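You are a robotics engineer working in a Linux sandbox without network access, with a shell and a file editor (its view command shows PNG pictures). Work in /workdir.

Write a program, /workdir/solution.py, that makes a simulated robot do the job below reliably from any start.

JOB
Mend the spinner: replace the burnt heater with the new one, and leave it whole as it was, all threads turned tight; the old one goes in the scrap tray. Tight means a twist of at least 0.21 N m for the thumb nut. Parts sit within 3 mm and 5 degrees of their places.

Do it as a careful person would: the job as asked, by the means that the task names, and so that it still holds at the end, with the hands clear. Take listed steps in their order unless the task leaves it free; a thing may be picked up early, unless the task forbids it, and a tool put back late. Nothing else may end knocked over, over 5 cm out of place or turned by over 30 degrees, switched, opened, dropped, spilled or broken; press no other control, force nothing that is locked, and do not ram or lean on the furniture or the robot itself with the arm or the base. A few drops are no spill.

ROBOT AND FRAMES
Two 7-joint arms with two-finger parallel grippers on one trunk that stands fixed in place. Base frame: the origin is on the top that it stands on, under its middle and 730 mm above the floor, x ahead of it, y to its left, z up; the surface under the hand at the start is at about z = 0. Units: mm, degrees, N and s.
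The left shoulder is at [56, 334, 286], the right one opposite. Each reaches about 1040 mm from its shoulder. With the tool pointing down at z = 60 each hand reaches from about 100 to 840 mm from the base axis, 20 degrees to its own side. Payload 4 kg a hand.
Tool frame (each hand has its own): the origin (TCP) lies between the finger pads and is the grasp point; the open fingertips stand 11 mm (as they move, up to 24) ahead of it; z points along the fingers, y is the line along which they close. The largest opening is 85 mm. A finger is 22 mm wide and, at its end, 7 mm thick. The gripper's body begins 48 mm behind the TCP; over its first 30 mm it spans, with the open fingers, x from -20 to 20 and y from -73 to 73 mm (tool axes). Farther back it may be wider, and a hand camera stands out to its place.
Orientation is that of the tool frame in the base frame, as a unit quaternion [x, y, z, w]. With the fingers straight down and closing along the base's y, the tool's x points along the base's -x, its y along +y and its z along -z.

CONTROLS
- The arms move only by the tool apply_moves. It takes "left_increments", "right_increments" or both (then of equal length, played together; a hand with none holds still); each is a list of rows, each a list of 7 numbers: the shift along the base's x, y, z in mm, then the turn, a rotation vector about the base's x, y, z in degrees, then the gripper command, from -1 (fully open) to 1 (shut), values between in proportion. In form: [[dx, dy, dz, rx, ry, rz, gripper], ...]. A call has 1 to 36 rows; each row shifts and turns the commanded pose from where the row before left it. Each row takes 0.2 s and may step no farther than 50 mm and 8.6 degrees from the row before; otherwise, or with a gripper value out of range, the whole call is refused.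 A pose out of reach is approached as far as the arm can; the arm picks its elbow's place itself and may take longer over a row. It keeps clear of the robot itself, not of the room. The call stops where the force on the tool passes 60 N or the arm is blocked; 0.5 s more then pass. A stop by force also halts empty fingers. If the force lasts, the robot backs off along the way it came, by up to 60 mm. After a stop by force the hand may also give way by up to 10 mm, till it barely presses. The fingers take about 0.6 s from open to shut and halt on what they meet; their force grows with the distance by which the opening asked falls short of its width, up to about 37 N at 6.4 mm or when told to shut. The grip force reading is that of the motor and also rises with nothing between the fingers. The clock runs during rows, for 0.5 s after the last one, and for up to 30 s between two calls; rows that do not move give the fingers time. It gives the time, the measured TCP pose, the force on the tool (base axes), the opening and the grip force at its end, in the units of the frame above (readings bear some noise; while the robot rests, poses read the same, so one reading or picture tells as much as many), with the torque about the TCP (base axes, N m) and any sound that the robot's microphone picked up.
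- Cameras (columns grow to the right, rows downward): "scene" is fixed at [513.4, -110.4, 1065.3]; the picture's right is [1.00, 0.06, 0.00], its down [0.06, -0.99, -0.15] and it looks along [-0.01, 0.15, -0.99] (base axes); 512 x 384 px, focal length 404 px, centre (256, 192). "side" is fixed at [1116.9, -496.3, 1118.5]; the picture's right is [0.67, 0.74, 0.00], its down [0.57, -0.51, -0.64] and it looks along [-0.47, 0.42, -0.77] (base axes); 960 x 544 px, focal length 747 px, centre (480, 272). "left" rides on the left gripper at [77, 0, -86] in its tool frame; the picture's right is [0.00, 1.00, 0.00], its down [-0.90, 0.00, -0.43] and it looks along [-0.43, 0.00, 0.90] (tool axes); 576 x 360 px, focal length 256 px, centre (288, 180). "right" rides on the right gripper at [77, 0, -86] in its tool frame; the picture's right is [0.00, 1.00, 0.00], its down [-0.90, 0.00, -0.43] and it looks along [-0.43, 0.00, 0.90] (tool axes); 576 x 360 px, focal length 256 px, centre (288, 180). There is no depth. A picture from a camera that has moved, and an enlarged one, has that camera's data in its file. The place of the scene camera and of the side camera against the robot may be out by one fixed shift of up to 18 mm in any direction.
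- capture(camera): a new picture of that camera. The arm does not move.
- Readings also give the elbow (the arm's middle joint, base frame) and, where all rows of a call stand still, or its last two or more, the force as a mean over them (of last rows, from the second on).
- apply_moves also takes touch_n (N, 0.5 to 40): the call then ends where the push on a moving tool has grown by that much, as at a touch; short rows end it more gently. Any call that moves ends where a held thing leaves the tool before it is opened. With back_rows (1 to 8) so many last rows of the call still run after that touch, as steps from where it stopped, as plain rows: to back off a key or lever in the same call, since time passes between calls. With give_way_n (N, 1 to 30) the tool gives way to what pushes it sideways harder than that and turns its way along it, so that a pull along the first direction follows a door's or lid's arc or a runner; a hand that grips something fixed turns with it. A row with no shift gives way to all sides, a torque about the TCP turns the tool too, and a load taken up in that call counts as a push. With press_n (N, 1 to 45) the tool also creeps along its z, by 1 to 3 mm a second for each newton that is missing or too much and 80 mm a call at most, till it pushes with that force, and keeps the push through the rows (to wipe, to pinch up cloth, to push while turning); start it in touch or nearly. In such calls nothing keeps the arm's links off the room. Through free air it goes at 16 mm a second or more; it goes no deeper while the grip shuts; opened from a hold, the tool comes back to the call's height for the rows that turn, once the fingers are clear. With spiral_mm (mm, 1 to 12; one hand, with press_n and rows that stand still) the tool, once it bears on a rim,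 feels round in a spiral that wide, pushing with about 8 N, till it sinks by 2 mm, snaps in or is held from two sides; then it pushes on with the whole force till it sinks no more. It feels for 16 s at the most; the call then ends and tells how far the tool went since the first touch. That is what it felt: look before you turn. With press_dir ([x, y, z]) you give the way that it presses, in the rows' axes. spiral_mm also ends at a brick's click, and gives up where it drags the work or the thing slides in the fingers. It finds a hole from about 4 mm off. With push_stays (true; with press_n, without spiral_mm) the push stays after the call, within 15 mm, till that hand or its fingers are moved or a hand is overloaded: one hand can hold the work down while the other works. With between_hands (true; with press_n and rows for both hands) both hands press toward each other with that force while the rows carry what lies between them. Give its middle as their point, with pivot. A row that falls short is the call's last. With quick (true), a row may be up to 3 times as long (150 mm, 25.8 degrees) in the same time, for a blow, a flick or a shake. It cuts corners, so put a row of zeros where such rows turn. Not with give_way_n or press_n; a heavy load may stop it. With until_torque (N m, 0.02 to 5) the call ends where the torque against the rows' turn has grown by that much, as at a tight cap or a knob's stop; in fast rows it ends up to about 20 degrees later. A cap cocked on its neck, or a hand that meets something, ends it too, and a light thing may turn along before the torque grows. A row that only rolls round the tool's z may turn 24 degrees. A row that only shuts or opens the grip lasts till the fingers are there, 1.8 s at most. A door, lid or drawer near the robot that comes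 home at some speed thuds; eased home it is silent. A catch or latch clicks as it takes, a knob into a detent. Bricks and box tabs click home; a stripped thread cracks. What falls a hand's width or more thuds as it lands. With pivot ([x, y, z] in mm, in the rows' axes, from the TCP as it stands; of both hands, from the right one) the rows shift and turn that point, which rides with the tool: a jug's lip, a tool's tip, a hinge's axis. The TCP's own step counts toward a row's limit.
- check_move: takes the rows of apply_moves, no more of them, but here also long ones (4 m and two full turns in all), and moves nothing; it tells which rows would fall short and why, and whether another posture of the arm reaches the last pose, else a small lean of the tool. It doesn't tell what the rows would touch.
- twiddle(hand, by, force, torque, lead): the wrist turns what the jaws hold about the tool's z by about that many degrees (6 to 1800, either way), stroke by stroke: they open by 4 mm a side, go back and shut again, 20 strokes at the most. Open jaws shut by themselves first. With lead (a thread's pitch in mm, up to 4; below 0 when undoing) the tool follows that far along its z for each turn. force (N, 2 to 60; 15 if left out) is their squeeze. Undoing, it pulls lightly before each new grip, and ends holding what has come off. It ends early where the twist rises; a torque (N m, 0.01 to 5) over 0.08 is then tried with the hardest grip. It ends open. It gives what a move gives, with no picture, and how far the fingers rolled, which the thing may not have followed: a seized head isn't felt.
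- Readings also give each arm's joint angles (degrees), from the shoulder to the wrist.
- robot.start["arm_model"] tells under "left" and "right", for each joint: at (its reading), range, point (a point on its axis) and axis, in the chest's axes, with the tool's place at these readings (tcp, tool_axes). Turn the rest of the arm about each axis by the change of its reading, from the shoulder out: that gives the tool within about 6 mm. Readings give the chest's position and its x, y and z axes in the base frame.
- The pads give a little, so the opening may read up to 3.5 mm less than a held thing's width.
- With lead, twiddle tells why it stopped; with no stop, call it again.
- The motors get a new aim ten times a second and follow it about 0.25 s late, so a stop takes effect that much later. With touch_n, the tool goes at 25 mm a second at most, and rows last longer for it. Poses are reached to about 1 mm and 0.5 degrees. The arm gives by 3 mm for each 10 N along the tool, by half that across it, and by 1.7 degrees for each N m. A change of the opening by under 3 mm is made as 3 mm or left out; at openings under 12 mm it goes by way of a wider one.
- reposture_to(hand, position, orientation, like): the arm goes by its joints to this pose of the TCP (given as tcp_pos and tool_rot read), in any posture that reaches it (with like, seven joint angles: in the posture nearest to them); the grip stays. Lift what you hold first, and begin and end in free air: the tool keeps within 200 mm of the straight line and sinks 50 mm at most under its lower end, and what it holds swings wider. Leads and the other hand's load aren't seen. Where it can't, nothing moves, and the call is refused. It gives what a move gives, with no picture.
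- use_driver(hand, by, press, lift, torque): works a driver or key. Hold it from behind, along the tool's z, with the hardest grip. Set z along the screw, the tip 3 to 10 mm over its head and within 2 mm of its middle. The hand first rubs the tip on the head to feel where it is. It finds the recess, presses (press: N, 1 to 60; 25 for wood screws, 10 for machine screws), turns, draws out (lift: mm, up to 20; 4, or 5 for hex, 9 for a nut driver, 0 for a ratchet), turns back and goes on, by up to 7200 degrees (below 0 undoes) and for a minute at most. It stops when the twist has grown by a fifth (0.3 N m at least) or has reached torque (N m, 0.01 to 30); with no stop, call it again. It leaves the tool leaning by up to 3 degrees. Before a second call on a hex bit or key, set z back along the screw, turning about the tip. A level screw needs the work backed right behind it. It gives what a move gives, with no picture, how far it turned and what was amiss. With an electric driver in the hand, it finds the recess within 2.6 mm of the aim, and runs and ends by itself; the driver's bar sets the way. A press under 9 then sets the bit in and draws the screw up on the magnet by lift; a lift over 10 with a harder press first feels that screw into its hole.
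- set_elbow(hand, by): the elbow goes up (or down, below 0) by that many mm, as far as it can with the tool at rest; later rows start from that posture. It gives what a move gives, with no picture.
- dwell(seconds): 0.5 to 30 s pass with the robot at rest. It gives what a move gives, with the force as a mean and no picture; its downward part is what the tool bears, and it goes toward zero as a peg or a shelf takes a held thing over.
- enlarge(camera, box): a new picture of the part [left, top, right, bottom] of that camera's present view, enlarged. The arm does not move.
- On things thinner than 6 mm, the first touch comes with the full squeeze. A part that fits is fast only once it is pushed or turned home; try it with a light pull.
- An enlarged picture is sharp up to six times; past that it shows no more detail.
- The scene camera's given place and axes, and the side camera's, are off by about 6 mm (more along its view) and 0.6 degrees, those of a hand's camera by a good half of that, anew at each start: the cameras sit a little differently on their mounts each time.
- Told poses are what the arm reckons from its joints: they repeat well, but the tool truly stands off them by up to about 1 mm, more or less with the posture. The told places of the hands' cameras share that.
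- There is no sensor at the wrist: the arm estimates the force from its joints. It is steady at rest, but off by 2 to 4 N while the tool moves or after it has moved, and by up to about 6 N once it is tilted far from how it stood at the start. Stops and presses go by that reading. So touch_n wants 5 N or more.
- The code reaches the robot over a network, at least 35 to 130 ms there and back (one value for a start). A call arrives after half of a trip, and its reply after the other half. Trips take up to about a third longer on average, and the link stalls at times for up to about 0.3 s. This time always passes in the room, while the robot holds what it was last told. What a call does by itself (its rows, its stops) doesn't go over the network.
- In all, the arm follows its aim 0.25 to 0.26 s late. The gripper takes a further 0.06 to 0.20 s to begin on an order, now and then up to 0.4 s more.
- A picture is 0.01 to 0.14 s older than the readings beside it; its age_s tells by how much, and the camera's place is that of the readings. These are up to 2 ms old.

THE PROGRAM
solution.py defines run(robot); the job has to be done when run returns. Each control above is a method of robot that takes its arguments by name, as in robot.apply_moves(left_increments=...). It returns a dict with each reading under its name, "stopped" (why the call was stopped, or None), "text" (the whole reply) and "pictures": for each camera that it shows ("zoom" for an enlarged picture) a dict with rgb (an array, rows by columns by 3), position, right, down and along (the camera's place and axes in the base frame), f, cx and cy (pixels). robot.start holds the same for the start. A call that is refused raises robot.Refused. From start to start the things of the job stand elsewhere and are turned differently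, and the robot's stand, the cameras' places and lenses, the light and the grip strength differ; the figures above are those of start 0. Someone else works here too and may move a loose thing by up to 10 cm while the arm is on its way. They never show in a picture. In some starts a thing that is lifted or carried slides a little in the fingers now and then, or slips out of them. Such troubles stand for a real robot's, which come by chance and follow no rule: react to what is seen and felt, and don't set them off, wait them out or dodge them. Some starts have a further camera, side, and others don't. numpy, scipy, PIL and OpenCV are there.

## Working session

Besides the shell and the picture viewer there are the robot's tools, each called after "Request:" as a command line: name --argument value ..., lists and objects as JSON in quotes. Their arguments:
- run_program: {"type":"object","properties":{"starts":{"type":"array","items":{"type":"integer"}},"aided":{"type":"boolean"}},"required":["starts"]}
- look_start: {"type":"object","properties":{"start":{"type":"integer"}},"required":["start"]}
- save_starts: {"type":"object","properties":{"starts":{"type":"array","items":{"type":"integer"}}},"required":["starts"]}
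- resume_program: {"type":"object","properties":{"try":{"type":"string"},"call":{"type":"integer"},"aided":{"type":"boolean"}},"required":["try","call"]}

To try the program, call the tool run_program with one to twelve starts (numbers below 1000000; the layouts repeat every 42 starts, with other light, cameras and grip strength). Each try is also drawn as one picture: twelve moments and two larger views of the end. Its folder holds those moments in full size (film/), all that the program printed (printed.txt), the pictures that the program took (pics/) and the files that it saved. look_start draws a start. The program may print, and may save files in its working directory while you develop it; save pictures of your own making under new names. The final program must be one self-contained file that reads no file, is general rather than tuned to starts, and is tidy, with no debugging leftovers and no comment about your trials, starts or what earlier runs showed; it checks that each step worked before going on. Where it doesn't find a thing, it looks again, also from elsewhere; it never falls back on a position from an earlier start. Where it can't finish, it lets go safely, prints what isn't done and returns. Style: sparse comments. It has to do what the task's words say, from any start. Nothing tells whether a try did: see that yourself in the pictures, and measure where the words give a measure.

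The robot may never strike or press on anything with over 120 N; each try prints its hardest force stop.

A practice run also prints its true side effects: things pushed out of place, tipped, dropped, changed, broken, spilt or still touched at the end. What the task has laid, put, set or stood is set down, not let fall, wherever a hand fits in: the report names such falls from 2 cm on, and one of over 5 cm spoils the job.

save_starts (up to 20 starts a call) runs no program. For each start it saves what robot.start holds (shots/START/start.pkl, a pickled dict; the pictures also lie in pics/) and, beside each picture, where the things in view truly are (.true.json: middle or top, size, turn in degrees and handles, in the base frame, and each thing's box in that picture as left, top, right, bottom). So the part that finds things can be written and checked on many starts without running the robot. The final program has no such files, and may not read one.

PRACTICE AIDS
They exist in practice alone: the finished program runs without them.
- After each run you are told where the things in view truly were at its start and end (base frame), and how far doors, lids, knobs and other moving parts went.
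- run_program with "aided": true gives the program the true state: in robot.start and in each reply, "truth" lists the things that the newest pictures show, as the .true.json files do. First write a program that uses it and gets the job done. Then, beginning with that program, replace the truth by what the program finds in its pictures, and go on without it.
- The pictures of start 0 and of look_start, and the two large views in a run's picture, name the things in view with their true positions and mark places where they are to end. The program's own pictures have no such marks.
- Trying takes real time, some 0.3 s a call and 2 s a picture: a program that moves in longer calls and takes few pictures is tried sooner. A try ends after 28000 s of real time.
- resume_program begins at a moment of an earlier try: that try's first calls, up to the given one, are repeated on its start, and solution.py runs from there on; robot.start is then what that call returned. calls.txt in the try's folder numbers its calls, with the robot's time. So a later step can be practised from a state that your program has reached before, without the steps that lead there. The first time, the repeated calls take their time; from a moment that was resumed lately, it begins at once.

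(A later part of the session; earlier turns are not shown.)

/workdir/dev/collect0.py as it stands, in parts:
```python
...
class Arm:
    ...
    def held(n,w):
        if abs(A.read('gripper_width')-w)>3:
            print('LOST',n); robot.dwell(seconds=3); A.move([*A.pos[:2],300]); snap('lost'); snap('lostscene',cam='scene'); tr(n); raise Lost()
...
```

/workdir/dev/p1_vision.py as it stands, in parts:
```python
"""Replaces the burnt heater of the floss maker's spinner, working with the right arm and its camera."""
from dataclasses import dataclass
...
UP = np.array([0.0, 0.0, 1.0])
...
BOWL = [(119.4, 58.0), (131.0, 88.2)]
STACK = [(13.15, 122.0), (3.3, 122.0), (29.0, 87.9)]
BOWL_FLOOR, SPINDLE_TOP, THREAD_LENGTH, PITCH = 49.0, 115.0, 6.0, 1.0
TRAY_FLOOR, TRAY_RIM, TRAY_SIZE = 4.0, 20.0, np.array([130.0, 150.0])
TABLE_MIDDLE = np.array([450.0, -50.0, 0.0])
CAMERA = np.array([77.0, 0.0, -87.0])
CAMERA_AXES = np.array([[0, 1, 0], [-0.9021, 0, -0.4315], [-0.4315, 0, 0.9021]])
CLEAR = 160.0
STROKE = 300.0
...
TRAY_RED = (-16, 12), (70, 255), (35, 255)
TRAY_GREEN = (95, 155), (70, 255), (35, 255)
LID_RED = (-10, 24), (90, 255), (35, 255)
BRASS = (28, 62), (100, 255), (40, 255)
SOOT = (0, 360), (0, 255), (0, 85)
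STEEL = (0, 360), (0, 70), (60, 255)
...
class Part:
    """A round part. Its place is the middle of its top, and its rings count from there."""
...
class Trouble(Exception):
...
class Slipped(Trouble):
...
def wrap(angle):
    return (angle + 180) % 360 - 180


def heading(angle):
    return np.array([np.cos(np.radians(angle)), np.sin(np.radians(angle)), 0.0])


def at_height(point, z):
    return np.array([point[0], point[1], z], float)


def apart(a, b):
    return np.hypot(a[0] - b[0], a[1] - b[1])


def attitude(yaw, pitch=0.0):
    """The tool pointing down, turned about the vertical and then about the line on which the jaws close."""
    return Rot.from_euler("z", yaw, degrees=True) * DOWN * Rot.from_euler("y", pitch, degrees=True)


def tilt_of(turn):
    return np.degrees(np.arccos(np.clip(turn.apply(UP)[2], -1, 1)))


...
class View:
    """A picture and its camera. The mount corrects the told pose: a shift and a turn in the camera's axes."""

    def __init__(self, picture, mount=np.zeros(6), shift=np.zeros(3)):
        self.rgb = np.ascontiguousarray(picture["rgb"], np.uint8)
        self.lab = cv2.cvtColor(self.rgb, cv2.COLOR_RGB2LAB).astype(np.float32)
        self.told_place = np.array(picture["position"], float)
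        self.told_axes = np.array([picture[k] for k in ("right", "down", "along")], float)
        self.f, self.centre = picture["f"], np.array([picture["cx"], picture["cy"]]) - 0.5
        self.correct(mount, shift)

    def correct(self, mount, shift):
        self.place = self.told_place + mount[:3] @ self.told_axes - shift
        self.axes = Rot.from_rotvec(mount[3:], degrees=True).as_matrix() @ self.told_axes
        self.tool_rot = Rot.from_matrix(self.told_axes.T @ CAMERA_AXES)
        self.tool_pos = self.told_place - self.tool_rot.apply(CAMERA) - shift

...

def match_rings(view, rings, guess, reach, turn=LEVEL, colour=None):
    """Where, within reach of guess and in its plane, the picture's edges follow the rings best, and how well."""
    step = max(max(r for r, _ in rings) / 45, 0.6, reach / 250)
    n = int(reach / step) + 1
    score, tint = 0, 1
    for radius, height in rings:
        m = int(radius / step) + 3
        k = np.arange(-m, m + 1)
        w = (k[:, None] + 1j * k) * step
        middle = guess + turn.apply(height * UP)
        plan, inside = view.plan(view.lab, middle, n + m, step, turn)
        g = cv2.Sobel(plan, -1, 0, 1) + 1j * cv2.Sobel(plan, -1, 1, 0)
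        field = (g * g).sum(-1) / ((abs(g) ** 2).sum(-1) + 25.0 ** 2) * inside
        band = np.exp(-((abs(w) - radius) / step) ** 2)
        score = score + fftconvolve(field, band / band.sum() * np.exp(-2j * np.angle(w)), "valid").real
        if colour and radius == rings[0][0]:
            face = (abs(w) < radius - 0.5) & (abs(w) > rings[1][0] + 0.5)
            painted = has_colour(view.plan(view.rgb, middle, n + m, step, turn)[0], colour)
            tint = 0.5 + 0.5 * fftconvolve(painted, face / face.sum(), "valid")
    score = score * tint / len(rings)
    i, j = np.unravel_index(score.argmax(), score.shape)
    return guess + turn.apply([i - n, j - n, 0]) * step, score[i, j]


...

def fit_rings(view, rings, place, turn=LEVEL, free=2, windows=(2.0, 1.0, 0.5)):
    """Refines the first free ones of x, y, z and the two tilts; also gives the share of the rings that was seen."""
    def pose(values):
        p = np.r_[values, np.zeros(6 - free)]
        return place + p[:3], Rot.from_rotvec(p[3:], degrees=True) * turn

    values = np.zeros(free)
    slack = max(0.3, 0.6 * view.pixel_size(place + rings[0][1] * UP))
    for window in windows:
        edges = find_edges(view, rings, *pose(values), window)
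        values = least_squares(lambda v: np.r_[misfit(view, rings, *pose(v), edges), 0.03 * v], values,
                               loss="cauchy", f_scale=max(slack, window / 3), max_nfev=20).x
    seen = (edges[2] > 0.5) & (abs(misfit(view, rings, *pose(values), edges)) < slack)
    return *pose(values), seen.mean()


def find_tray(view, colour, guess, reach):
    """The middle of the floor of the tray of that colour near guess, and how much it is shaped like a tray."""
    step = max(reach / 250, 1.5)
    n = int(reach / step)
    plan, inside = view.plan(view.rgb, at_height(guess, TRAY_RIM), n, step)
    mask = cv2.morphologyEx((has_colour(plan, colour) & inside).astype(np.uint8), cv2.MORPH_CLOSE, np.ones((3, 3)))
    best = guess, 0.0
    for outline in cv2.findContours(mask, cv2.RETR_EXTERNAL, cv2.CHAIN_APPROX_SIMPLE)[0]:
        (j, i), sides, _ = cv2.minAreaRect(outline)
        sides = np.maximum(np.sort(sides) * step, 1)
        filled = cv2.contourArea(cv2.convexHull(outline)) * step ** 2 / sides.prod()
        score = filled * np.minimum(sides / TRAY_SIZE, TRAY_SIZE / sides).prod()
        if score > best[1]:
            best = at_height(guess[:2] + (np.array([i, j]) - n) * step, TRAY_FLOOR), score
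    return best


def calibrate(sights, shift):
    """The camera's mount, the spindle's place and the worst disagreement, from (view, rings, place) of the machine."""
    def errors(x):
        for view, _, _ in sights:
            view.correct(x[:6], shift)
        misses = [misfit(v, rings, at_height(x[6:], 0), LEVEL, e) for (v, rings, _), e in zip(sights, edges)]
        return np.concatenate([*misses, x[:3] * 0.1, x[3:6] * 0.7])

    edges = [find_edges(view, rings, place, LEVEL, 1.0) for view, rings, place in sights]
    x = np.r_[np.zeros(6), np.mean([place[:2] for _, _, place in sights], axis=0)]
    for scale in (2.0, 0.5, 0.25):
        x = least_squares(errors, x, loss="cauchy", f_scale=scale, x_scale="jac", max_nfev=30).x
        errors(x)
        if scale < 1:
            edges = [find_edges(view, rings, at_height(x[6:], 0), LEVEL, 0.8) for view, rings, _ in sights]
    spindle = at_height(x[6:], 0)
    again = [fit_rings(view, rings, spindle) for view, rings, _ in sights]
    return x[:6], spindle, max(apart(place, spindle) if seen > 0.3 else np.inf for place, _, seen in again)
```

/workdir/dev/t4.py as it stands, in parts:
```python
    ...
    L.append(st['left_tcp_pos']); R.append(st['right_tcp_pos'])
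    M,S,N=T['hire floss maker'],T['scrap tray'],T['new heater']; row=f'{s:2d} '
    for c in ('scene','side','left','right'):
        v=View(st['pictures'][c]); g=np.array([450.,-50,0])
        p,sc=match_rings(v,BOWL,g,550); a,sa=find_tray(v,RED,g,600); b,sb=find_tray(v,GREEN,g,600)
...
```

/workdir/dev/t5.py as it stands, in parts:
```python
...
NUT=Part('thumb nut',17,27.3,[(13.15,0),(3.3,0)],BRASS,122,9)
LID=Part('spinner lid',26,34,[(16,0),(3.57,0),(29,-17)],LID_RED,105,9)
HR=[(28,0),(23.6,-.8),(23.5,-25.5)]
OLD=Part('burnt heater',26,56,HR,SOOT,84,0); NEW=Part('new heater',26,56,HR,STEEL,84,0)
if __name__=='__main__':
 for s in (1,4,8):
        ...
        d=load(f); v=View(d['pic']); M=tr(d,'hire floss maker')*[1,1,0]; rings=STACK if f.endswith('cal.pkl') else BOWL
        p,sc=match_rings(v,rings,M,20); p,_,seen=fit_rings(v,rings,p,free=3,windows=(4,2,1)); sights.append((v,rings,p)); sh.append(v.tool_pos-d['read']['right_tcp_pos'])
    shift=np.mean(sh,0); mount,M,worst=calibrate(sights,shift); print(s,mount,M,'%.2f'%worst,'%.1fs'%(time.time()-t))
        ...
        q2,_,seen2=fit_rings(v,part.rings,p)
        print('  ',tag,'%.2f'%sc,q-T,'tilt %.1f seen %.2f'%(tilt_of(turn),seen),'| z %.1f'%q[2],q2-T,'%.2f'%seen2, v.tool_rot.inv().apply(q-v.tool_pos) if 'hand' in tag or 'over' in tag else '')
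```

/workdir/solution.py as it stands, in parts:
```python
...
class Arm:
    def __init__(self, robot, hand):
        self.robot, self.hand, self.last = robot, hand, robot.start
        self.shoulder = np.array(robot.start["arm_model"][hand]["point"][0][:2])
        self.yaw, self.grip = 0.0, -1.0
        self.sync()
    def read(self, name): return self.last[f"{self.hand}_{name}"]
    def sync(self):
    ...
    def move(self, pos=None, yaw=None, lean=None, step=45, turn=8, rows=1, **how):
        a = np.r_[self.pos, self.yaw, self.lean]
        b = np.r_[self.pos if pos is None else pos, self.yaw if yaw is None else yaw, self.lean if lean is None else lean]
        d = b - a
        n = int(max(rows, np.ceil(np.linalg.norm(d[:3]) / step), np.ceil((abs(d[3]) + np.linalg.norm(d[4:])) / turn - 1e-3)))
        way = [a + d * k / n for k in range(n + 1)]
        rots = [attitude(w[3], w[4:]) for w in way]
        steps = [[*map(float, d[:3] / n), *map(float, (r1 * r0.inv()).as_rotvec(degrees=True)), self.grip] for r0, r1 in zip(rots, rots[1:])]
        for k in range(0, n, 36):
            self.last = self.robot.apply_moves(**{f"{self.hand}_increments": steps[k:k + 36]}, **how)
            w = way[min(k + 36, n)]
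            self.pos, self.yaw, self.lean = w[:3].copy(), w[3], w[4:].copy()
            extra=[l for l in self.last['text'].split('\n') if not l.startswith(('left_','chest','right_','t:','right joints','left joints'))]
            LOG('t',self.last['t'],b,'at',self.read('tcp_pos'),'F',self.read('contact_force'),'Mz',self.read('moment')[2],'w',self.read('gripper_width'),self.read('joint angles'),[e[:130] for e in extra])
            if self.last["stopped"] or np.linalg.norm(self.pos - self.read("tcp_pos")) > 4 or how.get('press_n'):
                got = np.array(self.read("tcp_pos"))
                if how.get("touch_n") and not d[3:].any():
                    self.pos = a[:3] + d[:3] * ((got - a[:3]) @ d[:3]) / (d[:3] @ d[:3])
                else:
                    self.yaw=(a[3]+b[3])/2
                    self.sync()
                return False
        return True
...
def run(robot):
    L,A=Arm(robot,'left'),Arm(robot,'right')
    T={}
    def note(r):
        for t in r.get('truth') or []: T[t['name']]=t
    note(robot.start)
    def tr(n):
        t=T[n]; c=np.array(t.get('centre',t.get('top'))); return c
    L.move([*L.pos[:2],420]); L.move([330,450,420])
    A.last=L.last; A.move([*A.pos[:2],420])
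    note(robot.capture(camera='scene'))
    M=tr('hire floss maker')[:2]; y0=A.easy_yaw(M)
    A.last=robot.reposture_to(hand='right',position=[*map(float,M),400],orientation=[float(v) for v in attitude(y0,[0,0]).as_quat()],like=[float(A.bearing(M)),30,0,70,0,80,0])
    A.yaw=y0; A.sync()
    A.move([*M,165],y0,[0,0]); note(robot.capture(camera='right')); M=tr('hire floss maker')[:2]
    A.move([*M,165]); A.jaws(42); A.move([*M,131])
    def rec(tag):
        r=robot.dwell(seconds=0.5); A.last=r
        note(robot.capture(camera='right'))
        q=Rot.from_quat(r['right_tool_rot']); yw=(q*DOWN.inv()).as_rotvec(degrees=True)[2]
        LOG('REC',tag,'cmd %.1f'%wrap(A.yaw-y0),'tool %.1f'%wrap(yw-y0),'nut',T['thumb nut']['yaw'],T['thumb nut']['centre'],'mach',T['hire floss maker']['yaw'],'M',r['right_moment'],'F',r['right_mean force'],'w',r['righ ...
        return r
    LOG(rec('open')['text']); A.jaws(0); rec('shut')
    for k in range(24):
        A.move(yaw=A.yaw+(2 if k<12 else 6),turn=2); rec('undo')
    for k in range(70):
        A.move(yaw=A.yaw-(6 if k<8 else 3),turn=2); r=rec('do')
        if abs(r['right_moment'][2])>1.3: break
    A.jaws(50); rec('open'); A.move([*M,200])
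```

```bash
cd /workdir; cat > dev/p2_arm.py <<'EOF'


class Arm:
    """Keeps the commanded pose of one arm, so that it can be sent to places rather than by steps."""

    def __init__(self, robot, hand):
        self.robot, self.hand, self.reading = robot, hand, robot.start
        self.shoulder = at_height(robot.start["arm_model"][hand]["point"][0], robot.start["chest position"][2])
        self.grip = 1 - min(self.read("gripper_width"), 85) / 42.5
        self.holding = False
        self.sync()

    def read(self, name):
        return np.array(self.reading[f"{self.hand}_{name}"], float)

    def sync(self):
        self.pos, self.rot = self.read("tcp_pos"), Rot.from_quat(self.read("tool_rot"))
        x, y, z = self.rot.as_matrix().T
        joints = self.read("joint angles")
        rough = self.facing(self.pos, joints[6])
        self.yaw = rough + wrap(np.degrees(np.arctan2(-y[0], y[1])) - rough)
        self.pitch = np.degrees(np.arctan2(x[2], -z[2]))

    def bearing(self, point):
        return np.degrees(np.arctan2(point[1] - self.shoulder[1], point[0] - self.shoulder[0]))

    def facing(self, point, wrist=0.0):
        """The yaw at that point with the last joint at about wrist; at 0 the camera is on the far side."""
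        return self.bearing(point) - 180 + wrist

    def pitch_for(self, *points):
        """The least pitch that brings the wrist within the arm's reach at all these points."""
        for pitch in sorted(range(-24, 45, 2), key=abs):
            s, c = 309 * np.sin(np.radians(pitch)), 309 * np.cos(np.radians(pitch))
            if all(255 < np.hypot(apart(p, self.shoulder) - s, p[2] + c - self.shoulder[2]) < 712 for p in points):
                return pitch
        return 44 if apart(points[0], self.shoulder) > 500 else 0

    def move(self, pos=None, yaw=None, pitch=None, step=40.0, turn=8.4, **how):
        """Goes there in a straight line; False if it was stopped or fell short."""
        start = np.r_[self.pos, self.yaw, self.pitch]
        goal = np.r_[self.pos if pos is None else pos, self.yaw if yaw is None else yaw,
                     self.pitch if pitch is None else pitch]
        way = goal - start
        count = int(np.ceil(max(1, np.linalg.norm(way[:3]) / step, np.hypot(*way[3:]) / turn)))
        for first in range(0, count, 36):
            rows = []
            for k in range(first, min(first + 36, count)):
                aim = start + way * (k + 1) / count
                # Rows count in tenths, so each one makes up for the rounding of the one before.
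                shift = np.round(aim[:3] - self.pos, 1)
                spin = (attitude(*aim[3:]) * self.rot.inv()).as_rotvec(degrees=True)
                spin = np.round(spin * min(1, 8.5 / (np.linalg.norm(spin) + 1e-9)), 1)
                self.pos, self.rot = self.pos + shift, Rot.from_rotvec(spin, degrees=True) * self.rot
                rows.append([*shift.tolist(), *spin.tolist(), float(self.grip)])
            self.yaw, self.pitch = aim[3:]
            self.reading = self.robot.apply_moves(**{f"{self.hand}_increments": rows}, **how)
            miss = self.read("tcp_pos") - self.pos
            askew = np.degrees((Rot.from_quat(self.read("tool_rot")) * self.rot.inv()).magnitude())
            if self.reading["stopped"] or "press_n" in how or np.linalg.norm(miss) > 4 or askew > 3:
                self.sync()
                return False
            if np.linalg.norm(self.read("contact_force")) < 5 and way.any():
                self.pos = self.pos + 0.25 * miss
        return True

    def jaws(self, width):
        self.grip = float(np.clip(1 - width / 42.5, -1, 1))
        self.move()
        return float(self.read("gripper_width"))

    def settle(self):
        self.reading = self.robot.dwell(seconds=0.5)

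    def stand_over(self, point):
        """Goes there with the elbow up and the last joint in the middle of its range."""
        self.reading = self.robot.reposture_to(
            hand=self.hand, position=point.tolist(), orientation=attitude(self.facing(point)).as_quat().tolist(),
            like=[float(self.bearing(point)), 30, 0, 70, 0, 80, 0])
        self.sync()
EOF
cat > dev/p3_job.py <<'EOF'


class Job:
    def __init__(self, robot):
        self.robot, self.arm = robot, Arm(robot, "right")
        self.mount, self.shift = np.zeros(6), np.zeros(3)
        self.machine = self.scrap = self.spares = None
        self.held = self.in_hand = None
        heater = [(28.0, 0.0), (23.6, -0.8), (23.5, -25.5)]
        self.nut = Part("thumb nut", 17.0, 27.5, [(13.15, 0.0), (3.3, 0.0)], BRASS, 122.0, 9.0)
        self.lid = Part("lid", 26.0, 34.0, [(16.0, 0.0), (3.57, 0.0), (29.0, -17.0)], LID_RED, 105.0, 9.0)
        self.old = Part("burnt heater", 26.0, 55.5, heater, SOOT, 84.0, 0.0)
        self.new = Part("new heater", 26.0, 55.5, heater, STEEL, 84.0, 0.0)
        self.parts = [self.nut, self.lid, self.old, self.new]

    # Looking

    def snap(self, point=None, span=0.0):
        """A picture from the hand: the whole view, or enlarged to span mm around a point."""
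        self.arm.settle()
        if point is None:
            return View(self.robot.capture(camera="right")["pictures"]["right"], self.mount, self.shift)
        c = CAMERA_AXES @ (self.arm.rot.inv().apply(point - self.arm.pos) - CAMERA) - self.mount[:3]
        half = np.clip(128 * span / c[2], 30, 180) * np.array([1.6, 1.0])
        middle = np.clip([288, 180] + 256 * c[:2] / c[2], half, [576, 360] - half)
        box = [int(v) for v in (*(middle - half), *(middle + half))]
        return View(self.robot.enlarge(camera="right", box=box)["pictures"]["zoom"], self.mount, self.shift)

    def room_views(self):
        names = [name for name in ("scene", "side") if name in self.robot.start["pictures"]]
        return [View(self.robot.capture(camera=name)["pictures"][name]) for name in names]

    def sweep(self):
        """Pictures of the whole bench: from the fixed cameras, then from the hand at several places."""
        yield from self.room_views()
        for angle, distance in ((35, 430), (70, 480), (100, 480), (0, 380), (-30, 330)):
            spot = at_height(self.arm.shoulder + distance * heading(angle), 400)
            self.go(spot, self.arm.facing(spot), clear=400)
            yield self.snap()
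        yield from self.room_views()

    def find_machine(self):
        def guesses():
            views = [View(picture) for picture in self.robot.start["pictures"].values()]
            yield max((match_rings(view, BOWL, TABLE_MIDDLE, 550) for view in views), key=lambda found: found[1])
            for view in self.sweep():
                yield match_rings(view, BOWL, TABLE_MIDDLE, 550)

        for place, score in guesses():
            if score > 0.4 and 150 < apart(place, self.arm.shoulder) < 720:
                spot = at_height(place, 400)
                try:
                    self.arm.stand_over(spot)
                except self.robot.Refused:
                    self.go(spot, self.arm.facing(spot), clear=400)
                place, score = match_rings(self.snap(), BOWL, place, 160)
                if score > 0.5:
                    self.machine = place
                    return
        raise Trouble("the floss maker was not found")

    def calibrate_camera(self):
        """Views the spindle from several sides and heights, which tells how the camera really sits."""
        for attempt in range(3):
            sights, shifts = [], []
            for z, wrist, aside in ((380, 0, 0), (330, 110, 60), (280, -110, 60), (170, -110, 0), (170, 110, 0), (170, 0, 0)):
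                yaw = self.arm.facing(self.machine, wrist + 25 * attempt)
                self.go(at_height(self.machine + aside * heading(self.arm.bearing(self.machine)), z), yaw)
                view = self.snap()
                shifts.append(view.tool_pos + self.shift - self.arm.read("tcp_pos"))
                place, score = match_rings(view, BOWL, self.machine, 130)
                if score < 0.35:
                    continue
                if apart(place, self.machine) > 25:
                    self.machine, sights = place, []
                sights.append((view, BOWL, fit_rings(view, BOWL, place, free=3, windows=(5, 3, 1.5, 1))[0]))
                if not aside and z < 200:
                    view = self.snap(at_height(place, 105), 85)
                    top, score = match_rings(view, STACK, place, 12)
                    top, _, seen = fit_rings(view, STACK, top, free=3)
                    if seen > 0.5:
                        sights.append((view, STACK, top))
            if len(sights) >= 7:
                shift = np.mean(shifts, axis=0)
                mount, spindle, worst = calibrate(sights, shift)
                if worst < 1.0:
                    self.mount, self.shift, self.machine = mount, shift, spindle
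                    return [view for view, rings, _ in sights if rings is BOWL]
        raise Trouble("the spinner could not be seen clearly")

    def search_tray(self, colour, views):
        best = max((find_tray(view, colour, TABLE_MIDDLE, 600) for view in views), key=lambda found: found[1])
        if best[1] < 0.7:
            for view in self.sweep():
                best = max(best, find_tray(view, colour, TABLE_MIDDLE, 600), key=lambda found: found[1])
                if best[1] > 0.7:
                    break
        if best[1] < 0.4:
            raise Trouble("a tray was not found")
        return best[0]

    def survey(self):
        left = Arm(self.robot, "left")
        left.move(at_height(left.pos, 420))
        self.arm.move(at_height(self.arm.pos, 420))
        left.move(np.array([290.0, 490.0, 420.0]))
        self.arm.jaws(85)
        self.find_machine()
        views = self.calibrate_camera() + self.room_views()
        for part in (self.nut, self.lid, self.old):
            part.place = at_height(self.machine, part.seat)
        self.scrap, self.spares = self.search_tray(TRAY_RED, views), self.search_tray(TRAY_GREEN, views)
        self.new.place = self.spares + self.new.height * UP

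    def see_machine(self):
        """Measures the machine's place anew from over it; what lies in the bowl goes along with it."""
        for z, wrist in ((CLEAR, None), (CLEAR, None), (260, 0), (CLEAR, 40), (360, -40), (CLEAR, 0), (CLEAR, -40)):
            if wrist is not None or apart(self.arm.pos, self.machine) > 30 or self.arm.pos[2] < z - 10:
                yaw = self.arm.yaw if wrist is None else self.arm.facing(self.machine, wrist)
                self.go(at_height(self.machine, z), yaw, self.arm.pitch)
            view = self.snap()
            place, score = match_rings(view, BOWL, self.machine, 130)
            place, _, seen = fit_rings(view, BOWL, place, windows=(3, 1.5, 0.7))
            if score > 0.3 and seen > 0.3:
                moved = place - self.machine
                for part in self.parts:
                    if part.place is not None and apart(part.place, self.machine) < BOWL[0][0]:
                        part.place = part.place + moved
                self.machine = place
                if z == CLEAR and apart(self.arm.pos, place) < 30:
                    return
        raise Trouble("the floss maker was lost from view")

    def see_scrap(self):
        for attempt in range(5):
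            if attempt == 2:
                self.scrap = self.search_tray(TRAY_RED, self.room_views())
            spot = at_height(self.scrap - 55 * heading(self.arm.bearing(self.scrap)), 190 + 30 * (attempt % 3))
            self.go(spot, self.arm.facing(spot), self.arm.pitch if self.held else self.arm.pitch_for(spot))
            view = self.snap()
            place, score = find_tray(view, TRAY_RED, self.scrap, 230)
            if score > 0.25:
                self.scrap = place
            if score > 0.75:
                return view
        raise Trouble("the scrap tray was lost from view")

    def resting_heights(self, part, point):
        """The heights that the part's top can have when it stands at that point."""
        distance = apart(point, self.machine)
        if distance < 8:
            return [part.seat] + [part.seat + THREAD_LENGTH] * (part is self.nut)
        if distance < BOWL[0][0]:
            return [BOWL_FLOOR + part.height]
        return [TRAY_FLOOR + part.height, part.height]

    def measure(self, part, guess):
        """Looks at the part from close by: its place and tilt, or None."""
        for attempt in range(3):
            yaw, pitch = self.approach(part, guess)
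            self.go(guess - attitude(yaw, pitch).apply(52 * UP), yaw, pitch)
            view = self.snap(guess - 5 * UP, 2 * part.radius + 50)
            place, score = match_rings(view, part.rings, guess, 22, colour=part.colour)
            loose, turn, seen = fit_rings(view, part.rings, place, free=5, windows=(2.5, 1.5, 0.8, 0.5))
            if score < 0.35 or seen < 0.45:
                return None
            z = min(self.resting_heights(part, loose), key=lambda h: abs(h - loose[2]))
            if abs(z - loose[2]) < 4 and tilt_of(turn) < 6:
                sight = (loose - view.place) / (loose - view.place)[2]
                place, turn, _ = fit_rings(view, part.rings, loose + sight * (z - loose[2]), windows=(1.0, 0.5))
            else:
                place = loose
            if np.linalg.norm(place - guess) < 8:
                break
            guess = place
        return place, turn

    def candidates(self, part, view, around, reach):
        found = []
        for z in {BOWL_FLOOR + part.height, TRAY_FLOOR + part.height, part.seat}:
            place, score = match_rings(view, part.rings, at_height(around, z), reach, colour=part.colour)
            if score > 0.35 and min(abs(h - z) for h in self.resting_heights(part, place)) < 1:
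                found.append((score, place))
        return [place for _, place in sorted(found, key=lambda f: -f[0])]

    def locate(self, part):
        """Finds the part: where it was last, else in wider and wider views."""
        def guesses():
            yield part.place
            for z, wrist, reach in ((230, 0, 150), (330, 90, 250), (330, -90, 250)):
                spot = at_height(part.place, z)
                pitch = self.arm.pitch_for(spot)
                self.go(spot, self.arm.facing(spot, 0 if pitch else wrist), pitch)
                yield from self.candidates(part, self.snap(), part.place, reach)
            for view in self.sweep():
                yield from self.candidates(part, view, at_height(self.arm.pos, 0), 400)

        self.arm.jaws(85)
        for guess in guesses():
            found = self.measure(part, guess)
            if found:
                part.place = found[0]
                return found[1]
        raise Trouble(f"the {part.name} was not found")

    def see_in_hand(self):
        """Measures how the held part sits in the fingers: its place in the tool's frame and the pitch that levels it."""
        part, (offset, pitch) = self.held, self.in_hand
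        view = self.snap(self.arm.pos + self.arm.rot.apply(offset + 5 * UP), 2 * part.radius + 40)
        guess = view.tool_pos + view.tool_rot.apply(offset)
        best = None
        for extra in (0, 12, -12, 25, -25):
            turn = view.tool_rot * attitude(0, pitch + extra).inv()
            place, _ = match_rings(view, part.rings, guess, 14, turn)
            fit = fit_rings(view, part.rings, place, turn, free=5, windows=(2.5, 1.5, 0.8, 0.5))
            if abs(view.tool_rot.inv().apply(fit[0] - view.tool_pos)[1]) < 2 and (not best or fit[2] > best[2]):
                best = fit
            if best and best[2] > 0.65:
                break
        if not best or best[2] < 0.4:
            return False
        place, turn, _ = best
        axis = (view.tool_rot.inv() * turn).apply(UP)
        level = np.degrees(np.arctan2(axis[0], -axis[2]))
        if abs(level - pitch) < 2.5:
            level = pitch
            place = fit_rings(view, part.rings, place, view.tool_rot * attitude(0, pitch).inv(), 3, (1.0, 0.5))[0]
        self.in_hand = view.tool_rot.inv().apply(place - view.tool_pos), level
        return True

    # Moving

    def step(self, *where, **how):
        """One move, after which a held part must still be in the fingers."""
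        done = self.arm.move(*where, **how)
        if self.held and abs(self.arm.read("gripper_width") - self.held.width) > 4:
            part, self.held = self.held, None
            part.place = at_height(self.arm.pos, self.resting_heights(part, self.arm.pos)[0])
            raise Slipped(f"the {part.name} slipped out of the fingers")
        return done

    def go(self, pos, yaw, pitch=0.0, clear=CLEAR):
        """Goes over what stands on the bench to that pose."""
        arm = self.arm
        if apart(pos, arm.pos) > 12 or abs(yaw - arm.yaw) + abs(pitch - arm.pitch) > 10:
            if arm.pos[2] < clear - 2:
                self.step(at_height(arm.pos, clear))
            self.step(at_height(pos, max(pos[2], clear)), yaw, pitch)
            if pos[2] >= clear:
                return
        self.step(pos, yaw, pitch)

    def approach(self, part, place, pitch=0):
        """The yaw and pitch at which the hand stays clearest of the bowl, the other parts and the robot's post."""
        pitch = pitch or self.arm.pitch_for(place + part.grasp * UP, at_height(place, CLEAR))
        if pitch or apart(place, self.machine) < 8:
            return self.arm.facing(place), pitch
        half = part.width / 2 + 9
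        shape = np.array([[x, s * y, z] for s in (-1, 1) for x, y, z in (
            (11, half + 7, 22), (-11, half + 7, 22), (11, half + 16, -8), (-11, half + 16, -8),
            (20, 73, -45), (-20, 73, -45), (60, 30, -65), (105, 30, -65))])
        things = [(self.machine, BOWL[0][0] - 3, BOWL[1][0], BOWL[1][1]), (self.machine, 0, 29, self.lid.seat),
                  (self.machine, 0, 3, SPINDLE_TOP), (np.zeros(3), 0, 75, 1000)]
        things += [(p.place, 0, p.radius, p.place[2]) for p in self.parts if p is not part]

        def cost(wrist):
            points = place + part.grasp * UP + attitude(self.arm.facing(place, wrist)).apply(shape)
            total = abs(wrist) / 30
            for middle, inner, outer, top in things:
                r = np.linalg.norm(points[:, :2] - middle[:2], axis=1)
                gap = np.max([inner - r, r - outer, points[:, 2] - top], axis=0)
                total += (np.maximum(15 - gap, 0) ** 2).sum()
            return total

        return self.arm.facing(place, min(range(-135, 136, 15), key=cost)), 0

    def hold(self, part):
        """Shuts the fingers and checks that the part is between them."""
        if abs(self.arm.jaws(0) - part.width) > 3:
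            self.arm.jaws(85)
            return False
        offset = self.arm.rot.inv().apply(part.place - self.arm.read("tcp_pos")) * [1, 0, 1]
        self.held, self.in_hand = part, (offset, self.arm.pitch)
        return True

    def release(self):
        part, self.held = self.held, None
        part.place = self.arm.read("tcp_pos") + self.arm.rot.apply(self.in_hand[0])
        self.arm.jaws(part.width + 16)
        self.step(self.arm.pos + 45 * UP, step=15)

    def pick(self, part, pitch=0):
        for attempt in range(5):
            self.locate(part)
            yaw, pitch = self.approach(part, part.place, pitch)
            axis = attitude(yaw, pitch).apply(UP)
            grasp = part.place + (part.grasp - 14) * UP - 14 * axis
            self.arm.jaws(part.width + 18)
            self.go(grasp + 40 * UP, yaw, pitch)
            if self.step(grasp, step=5, touch_n=8) and self.hold(part):
                if self.step(grasp + 45 * UP, step=5, touch_n=14):
                    return
                self.step(grasp, step=5, touch_n=6)
                self.release()
            self.step(at_height(self.arm.pos, max(self.arm.pos[2], grasp[2] + 50)))
        raise Trouble(f"the {part.name} could not be picked up")

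    def pose_for(self, top, yaw):
        """The TCP, yaw and pitch that hold the part level with the middle of its top there."""
        offset, pitch = self.in_hand
        return top - attitude(yaw, pitch).apply(offset), yaw, pitch

    def lower(self, top):
        """Lowers the held part till it touches; tells how far above that place it stands."""
        self.step(*self.pose_for(top - 4 * UP, self.arm.yaw), step=5, touch_n=6)
        return self.height_over(top)

    def height_over(self, top):
        return (self.arm.read("tcp_pos") + self.arm.rot.apply(self.in_hand[0]) - top)[2]

    def set_down(self, floor, yaw):
        """Stands the held part on that point."""
        top = floor + self.held.height * UP
        self.go(*self.pose_for(top + 25 * UP, yaw))
        self.see_in_hand()
        self.step(*self.pose_for(top + 12 * UP, yaw), step=5, touch_n=6)
        for _ in range(3):
            if self.lower(top) > -3 or self.arm.reading["stopped"]:
                break
            top = top - 5 * UP
        if self.height_over(top) > 10:
            self.step(self.arm.pos + 40 * UP)
            return False
        self.release()
        return True

    def parking(self, part):
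        """A free spot on the bowl's floor, on the side away from the shoulder, and the yaw for it."""
        angle, distance = (48, 76) if part is self.nut else (-32, 70)
        for turn in (0, 40, -40, 80, -80):
            wrist = angle + turn
            spot = at_height(self.machine + distance * heading(self.arm.bearing(self.machine) + wrist), BOWL_FLOOR)
            if all(apart(p.place, spot) > p.radius + part.radius + 18 for p in self.parts if p is not part):
                break
        return spot, self.arm.facing(self.machine, wrist)

    def fit_on(self, top):
        """Slides the held part down the spindle till its top is at that height."""
        part = self.held
        for attempt in range(4):
            yaw = self.arm.facing(self.machine)
            self.go(at_height(self.machine, CLEAR), yaw, self.in_hand[1])
            self.see_machine()
            if not self.see_in_hand():
                return False
            self.step(*self.pose_for(at_height(self.machine, SPINDLE_TOP + 5 + part.height), yaw), step=10)
            if part is self.new:
                self.step(*self.pose_for(at_height(self.machine, top + 14), yaw), step=5, touch_n=6)
            seat = at_height(self.machine, top)
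            gap = self.lower(seat)
            if gap > 2 and attempt:
                self.step(press_n=8, spiral_mm=4, press_dir=[0, 0, -1])
                self.step(self.arm.pos - (self.height_over(seat) + 4) * UP, step=5, touch_n=6)
                gap = self.height_over(seat)
            if abs(gap) < 2:
                self.release()
                return True
            self.step(at_height(self.arm.pos, CLEAR), step=5, touch_n=14)
        return False

    # The steps of the job

    def retry(self, action, *args):
        for _ in range(6):
            try:
                if action(*args):
                    return
            except Slipped as slip:
                print(slip)
                self.robot.dwell(seconds=2)
        raise Trouble("it did not work after several tries")

    def grip_nut(self, top, wrist):
        """Shuts the fingers on the nut on the spindle, at the start of a stroke."""
        arm, grasp = self.arm, at_height(self.machine, top + self.nut.grasp)
        yaw = arm.facing(self.machine, wrist)
        arm.jaws(self.nut.width + 14)
        if np.linalg.norm(arm.pos - grasp) > 6:
            self.go(grasp + 32 * UP, yaw)
            if not arm.move(grasp, step=5, touch_n=8):
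                return False
        else:
            arm.move(grasp, yaw, 0)
        return abs(arm.jaws(0) - self.nut.width) < 2

    def unscrew(self):
        arm, nut, risen = self.arm, self.nut, 0.0
        self.locate(nut)
        for _ in range(16):
            if not self.grip_nut(nut.seat + min(risen, THREAD_LENGTH), -STROKE / 2):
                arm.jaws(85)
                self.see_machine()
                continue
            rise = PITCH * STROKE / 360
            risen += rise
            pull = 2.0 if risen > THREAD_LENGTH + 2 * rise else 0.0
            arm.move(arm.pos + (rise + pull) * UP, arm.yaw + STROKE)
            if risen > THREAD_LENGTH:
                nut.place = at_height(self.machine, arm.read("tcp_pos")[2] - nut.grasp)
                back = arm.pos.copy()
                if arm.move(back + 12 * UP, step=2, touch_n=9):
                    nut.place = nut.place + 12 * UP
                    self.hold(nut)
                    return
                arm.move(back - pull * UP)
        raise Trouble("the thumb nut did not come off")

    def park(self, part):
        if not self.held:
            self.pick(part)
        return self.set_down(*self.parking(part))

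    def scrap_old(self):
        if not self.held:
            self.pick(self.old, self.arm.pitch_for(at_height(self.scrap, CLEAR), at_height(self.machine, self.old.seat)))
        self.see_scrap()
        if not self.set_down(self.scrap, self.arm.facing(self.scrap)):
            return False
        view = self.see_scrap()
        place, score = match_rings(view, self.old.rings, self.scrap + self.old.height * UP, 60, colour=SOOT)
        if score > 0.35:
            self.old.place = place
        else:
            self.locate(self.old)
        return apart(self.old.place, self.scrap) < 32

    def assemble(self, part):
        top = part.seat + THREAD_LENGTH * (part is self.nut)
        if not self.held:
            self.pick(part, self.arm.pitch_for(at_height(self.machine, top + part.grasp)))
        if not self.fit_on(top):
            self.set_down(*self.parking(part))
            return False
        turn = self.locate(part)
        return apart(part.place, self.machine) < 2.5 and abs(part.place[2] - top) < 1 and tilt_of(turn) < 4

    def is_tight(self):
        """Turns on in small steps. Only a tight nut both resists and makes the fingers ride up on its corners."""
        arm = self.arm
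        base, least, twist, rode = arm.read("moment")[2], np.inf, 0.0, 0.0
        for _ in range(14):
            arm.move(yaw=arm.yaw - 4, turn=2)
            least = min(least, arm.read("gripper_width"))
            rode = max(rode, arm.read("gripper_width") - least)
            twist = max(twist, arm.read("moment")[2] - base)
            if twist > 0.27 and rode > 0.5:
                return True
        return False

    def tighten(self):
        arm, nut, sunk = self.arm, self.nut, 0.0
        for _ in range(24):
            if not self.grip_nut(nut.seat + max(THREAD_LENGTH - sunk, 0), STROKE / 2):
                arm.jaws(85)
                self.see_machine()
                continue
            if sunk > THREAD_LENGTH and self.is_tight():
                arm.jaws(nut.width + 16)
                arm.move(arm.pos + 40 * UP)
                return
            start, yaw = arm.yaw, arm.facing(self.machine, -STROKE / 2)
            drop = np.clip(THREAD_LENGTH - sunk, 0, PITCH * (start - yaw) / 360)
            limit = {"until_torque": 0.35} if sunk + drop > THREAD_LENGTH - 0.3 else {}
            if not arm.move(arm.pos - (drop + 0.5 * (sunk == 0)) * UP, yaw, **limit):
                sunk = max(sunk, THREAD_LENGTH)
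            sunk += max(PITCH * (start - arm.yaw) / 360, 0.01)
        raise Trouble("the thumb nut did not come tight")

    def check_whole(self):
        self.nut.place = at_height(self.machine, self.nut.seat)
        self.locate(self.nut)
        if apart(self.nut.place, self.machine) > 3 or abs(self.nut.place[2] - self.nut.seat) > 1:
            raise Trouble("the thumb nut is not down on the lid")

    def withdraw(self):
        """Sets down what is still held and takes the hand clear."""
        try:
            if self.held:
                self.set_down(*self.parking(self.held))
        except Slipped as slip:
            print(slip)
        if self.held:
            self.step(self.arm.pos - self.arm.pos[2] * UP, step=5, touch_n=6)
            self.release()
        self.arm.jaws(85)
        self.arm.move(at_height(self.arm.pos, max(self.arm.pos[2], 300)))


def run(robot):
    job = Job(robot)
    steps = [
        ("find the machine and the trays", job.survey),
        ("undo the thumb nut", job.unscrew),
        ("put the thumb nut aside", lambda: job.retry(job.park, job.nut)),
        ("take the lid off", lambda: job.retry(job.park, job.lid)),
        ("put the burnt heater in the scrap tray", lambda: job.retry(job.scrap_old)),
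        ("fit the new heater", lambda: job.retry(job.assemble, job.new)),
        ("put the lid on", lambda: job.retry(job.assemble, job.lid)),
        ("put the thumb nut on", lambda: job.retry(job.assemble, job.nut)),
        ("tighten the thumb nut", job.tighten),
        ("check the spinner", job.check_whole),
    ]
    for number, (_, action) in enumerate(steps):
        try:
            action()
        except (Trouble, robot.Refused) as trouble:
            print(f"Stopped: {trouble}. Not done: {'; '.join(name for name, _ in steps[number:])}.")
            break
    else:
        print("The spinner is mended.")
    job.withdraw()
EOF
cat > dev/hooks.py <<'EOF'


# ---- dev hooks
import pickle, time, traceback, functools
np.set_printoptions(precision=1, suppress=True, linewidth=220)
_f = open('log.txt', 'w'); _T = {}; _n = [0, 0]; _depth = [0]; _stack = []
def LOG(*a): print(' ' * _depth[0], *a, file=_f, flush=True)
_NAMES = {'thumb nut': 'thumb nut', 'lid': 'spinner lid', 'burnt heater': 'burnt heater', 'new heater': 'new heater'}
class Proxy:
    def __init__(self, robot): self.r = robot; self.start = robot.start; self.Refused = robot.Refused; self.t = 0; self.note(robot.start)
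    def note(self, r):
        for t in r.get('truth') or []:
            c = np.array(t.get('centre', t.get('top'))); o = _T.get(t['name'])
            if o is not None and t['name'] not in _NAMES.values() and np.linalg.norm(c[:2] - o['c'][:2]) > 3: LOG('!!MOVED', t['name'], o['c'], c)
            _T[t['name']] = dict(t, c=c, n=_n[1])
    def __getattr__(self, name):
        def call(**k):
            r = getattr(self.r, name)(**k); _n[0] += 1
            if name in ('capture', 'enlarge'):
                _n[1] += 1; self.note(r); p = dict(list(r['pictures'].values())[0])
                p['rgb'] = np.asarray(p['rgb']); J = _job[0]
                pickle.dump(dict(pic=p, truth=r.get('truth'), mount=J.mount, shift=J.shift, machine=J.machine, stack=list(_stack), held=J.held and J.held.name, in_hand=J.in_hand), open('p%03d_%s.pkl' % (_n[1], _stack[-1] if _stack else ''), 'wb'))
                LOG('pic', _n[1], k)
            elif name != 'dwell':
                extra = [l[:150] for l in r['text'].split('\n') if not l.startswith(('left_', 'chest', 'right_', 't:'))]
                rows = k.get('right_increments'); self.t = r['t']
                LOG('#%d t%.0f' % (_n[0], r['t']), name[:4], '' if not rows else '%d%s g%.2f' % (len(rows), np.sum(rows, 0)[:6], rows[-1][6]), {a: b for a, b in k.items() if 'incr' not in a} or '', '->', r['right_tcp_pos'], 'F', r['right_contact_force'], 'Mz', r['right_moment'][2], 'w', r['right_gripper_width'], r['right_grasp_force'], 'J', np.round(r['right_joint angles']).astype(int), extra or '')
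            return r
        return call
_job = [None]
def _truth(part):
    t = _T.get(_NAMES[part.name])
    return None if t is None else (t['c'] + [0, 0, part.height / 2], t.get('tilt'), 'age', _n[1] - t['n'])
def _wrap(name):
    f = getattr(Job, name)
    def g(self, *a, **k):
        _job[0] = self; LOG('>', name, *[getattr(x, 'name', getattr(x, '__name__', x if not isinstance(x, list) else '')) for x in a]); _depth[0] += 1; _stack.append(name)
        try: r = f(self, *a, **k)
        except BaseException as e:
            LOG('!!EXC', name, repr(e)); raise
        finally: _depth[0] -= 1; _stack.pop()
        s = ''
        if name == 'measure': s = (None if r is None else (r[0], 'tilt %.1f' % tilt_of(r[1])), 'TRUE', _truth(a[0]))
        elif name in ('see_machine', 'calibrate_camera', 'find_machine'): s = (self.machine, self.mount if name[0] == 'c' else '', 'TRUE', _T.get('hire floss maker', {}).get('c'))
        elif name == 'see_scrap': s = (self.scrap, 'TRUE', _T.get('scrap tray', {}).get('c'))
        elif name == 'see_in_hand':
            t = _truth(self.held); s = (r, self.in_hand[0], '%.1f' % self.in_hand[1], 'TRUE', t and (self.arm.rot.inv().apply(t[0] - self.arm.read('tcp_pos')), t[1:]))
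        elif name == 'hold': s = (r, self.in_hand)
        elif not isinstance(r, (list, View)): s = r
        LOG('<', name, str(s).replace('array', '').replace('np.float64', ''))
        return r
    setattr(Job, name, g)
for _k in [k for k, v in vars(Job).items() if callable(v) and k not in ('__init__', 'snap', 'sweep', 'step', 'go', 'approach', 'resting_heights', 'pose_for', 'height_over', 'parking', 'room_views', 'candidates', 'retry', 'grip_nut')]: _wrap(_k)
def _wrapf(name, fmt):
    f = globals()[name]
    def g(*a, **k):
        r = f(*a, **k); LOG('.', name, fmt(r)); return r
    globals()[name] = g
_wrapf('match_rings', lambda r: '%s %.2f' % (r[0], r[1])); _wrapf('fit_rings', lambda r: '%s tilt %.1f seen %.2f' % (r[0], tilt_of(r[1]), r[2])); _wrapf('find_tray', lambda r: '%s %.2f' % r); _wrapf('calibrate', lambda r: 'worst %.2f' % r[2])
_run = run
def run(robot):
    try: _run(Proxy(robot))
    except Exception:
        LOG('!!CRASH', traceback.format_exc()); raise
EOF
cat > dev/build.sh <<'EOF'
cd /workdir; cat dev/p1_vision.py dev/p2_arm.py dev/p3_job.py > dev/main.py
if [ "$1" = final ]; then cp dev/main.py solution.py; else cat dev/main.py dev/hooks.py > solution.py; fi
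python3 -m py_compile solution.py && wc -l dev/main.py
EOF
sh dev/build.sh
```

```text
836 dev/main.py
```

Request:
run_program --starts '[2]' --aided true

```text
start 2: the program ran to its end; ended at 518 s after 253 calls; force stops 0; side effects: none; picture: runs/014_start2/film.png
truly, at the start (base frame, mm): hire floss maker middle [414.0, -24.0, 58.0], turned 10.0 degrees; new heater middle [157.0, 97.0, 17.0], turned -13.0 degrees; spinner lid middle [414.0, -24.0, 92.0], turned 10.0 degrees; thumb nut middle [414.0, -24.0, 114.0], turned 10.0 degrees; burnt heater middle [414.0, -24.0, 71.0], turned 10.0 degrees; scrap tray top [762.0, 26.0, 4.0], turned -22.0 degrees; favour jar lid middle [350.0, 315.0, 81.0], turned -180.0 degrees; favour jar middle [350.0, 315.0, 43.0], turned -180.0 degrees; kraft party bag middle [190.0, 315.0, 59.0]; floss maker leaflet middle [725.0, 290.0, 133.0], turned 2.0 degrees; spares tray middle [158.0, 100.0, 11.0], turned -13.0 degrees
truly, at the end (base frame, mm): hire floss maker middle [414.0, -24.0, 58.0], turned 10.0 degrees; new heater middle [414.0, -24.0, 71.0], turned -50.0 degrees; spinner lid middle [414.0, -24.0, 92.0], turned -154.0 degrees; thumb nut middle [414.0, -24.0, 113.0], turned 43.0 degrees; burnt heater middle [761.0, 26.0, 17.0], turned -4.0 degrees; scrap tray top [762.0, 26.0, 4.0], turned -22.0 degrees; favour jar lid middle [350.0, 315.0, 81.0], turned -180.0 degrees; spares tray middle [158.0, 100.0, 11.0], turned -13.0 degrees; kraft party bag middle [190.0, 315.0, 59.0]; favour jar middle [350.0, 315.0, 43.0], turned -180.0 degrees
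The spinner is mended.
```

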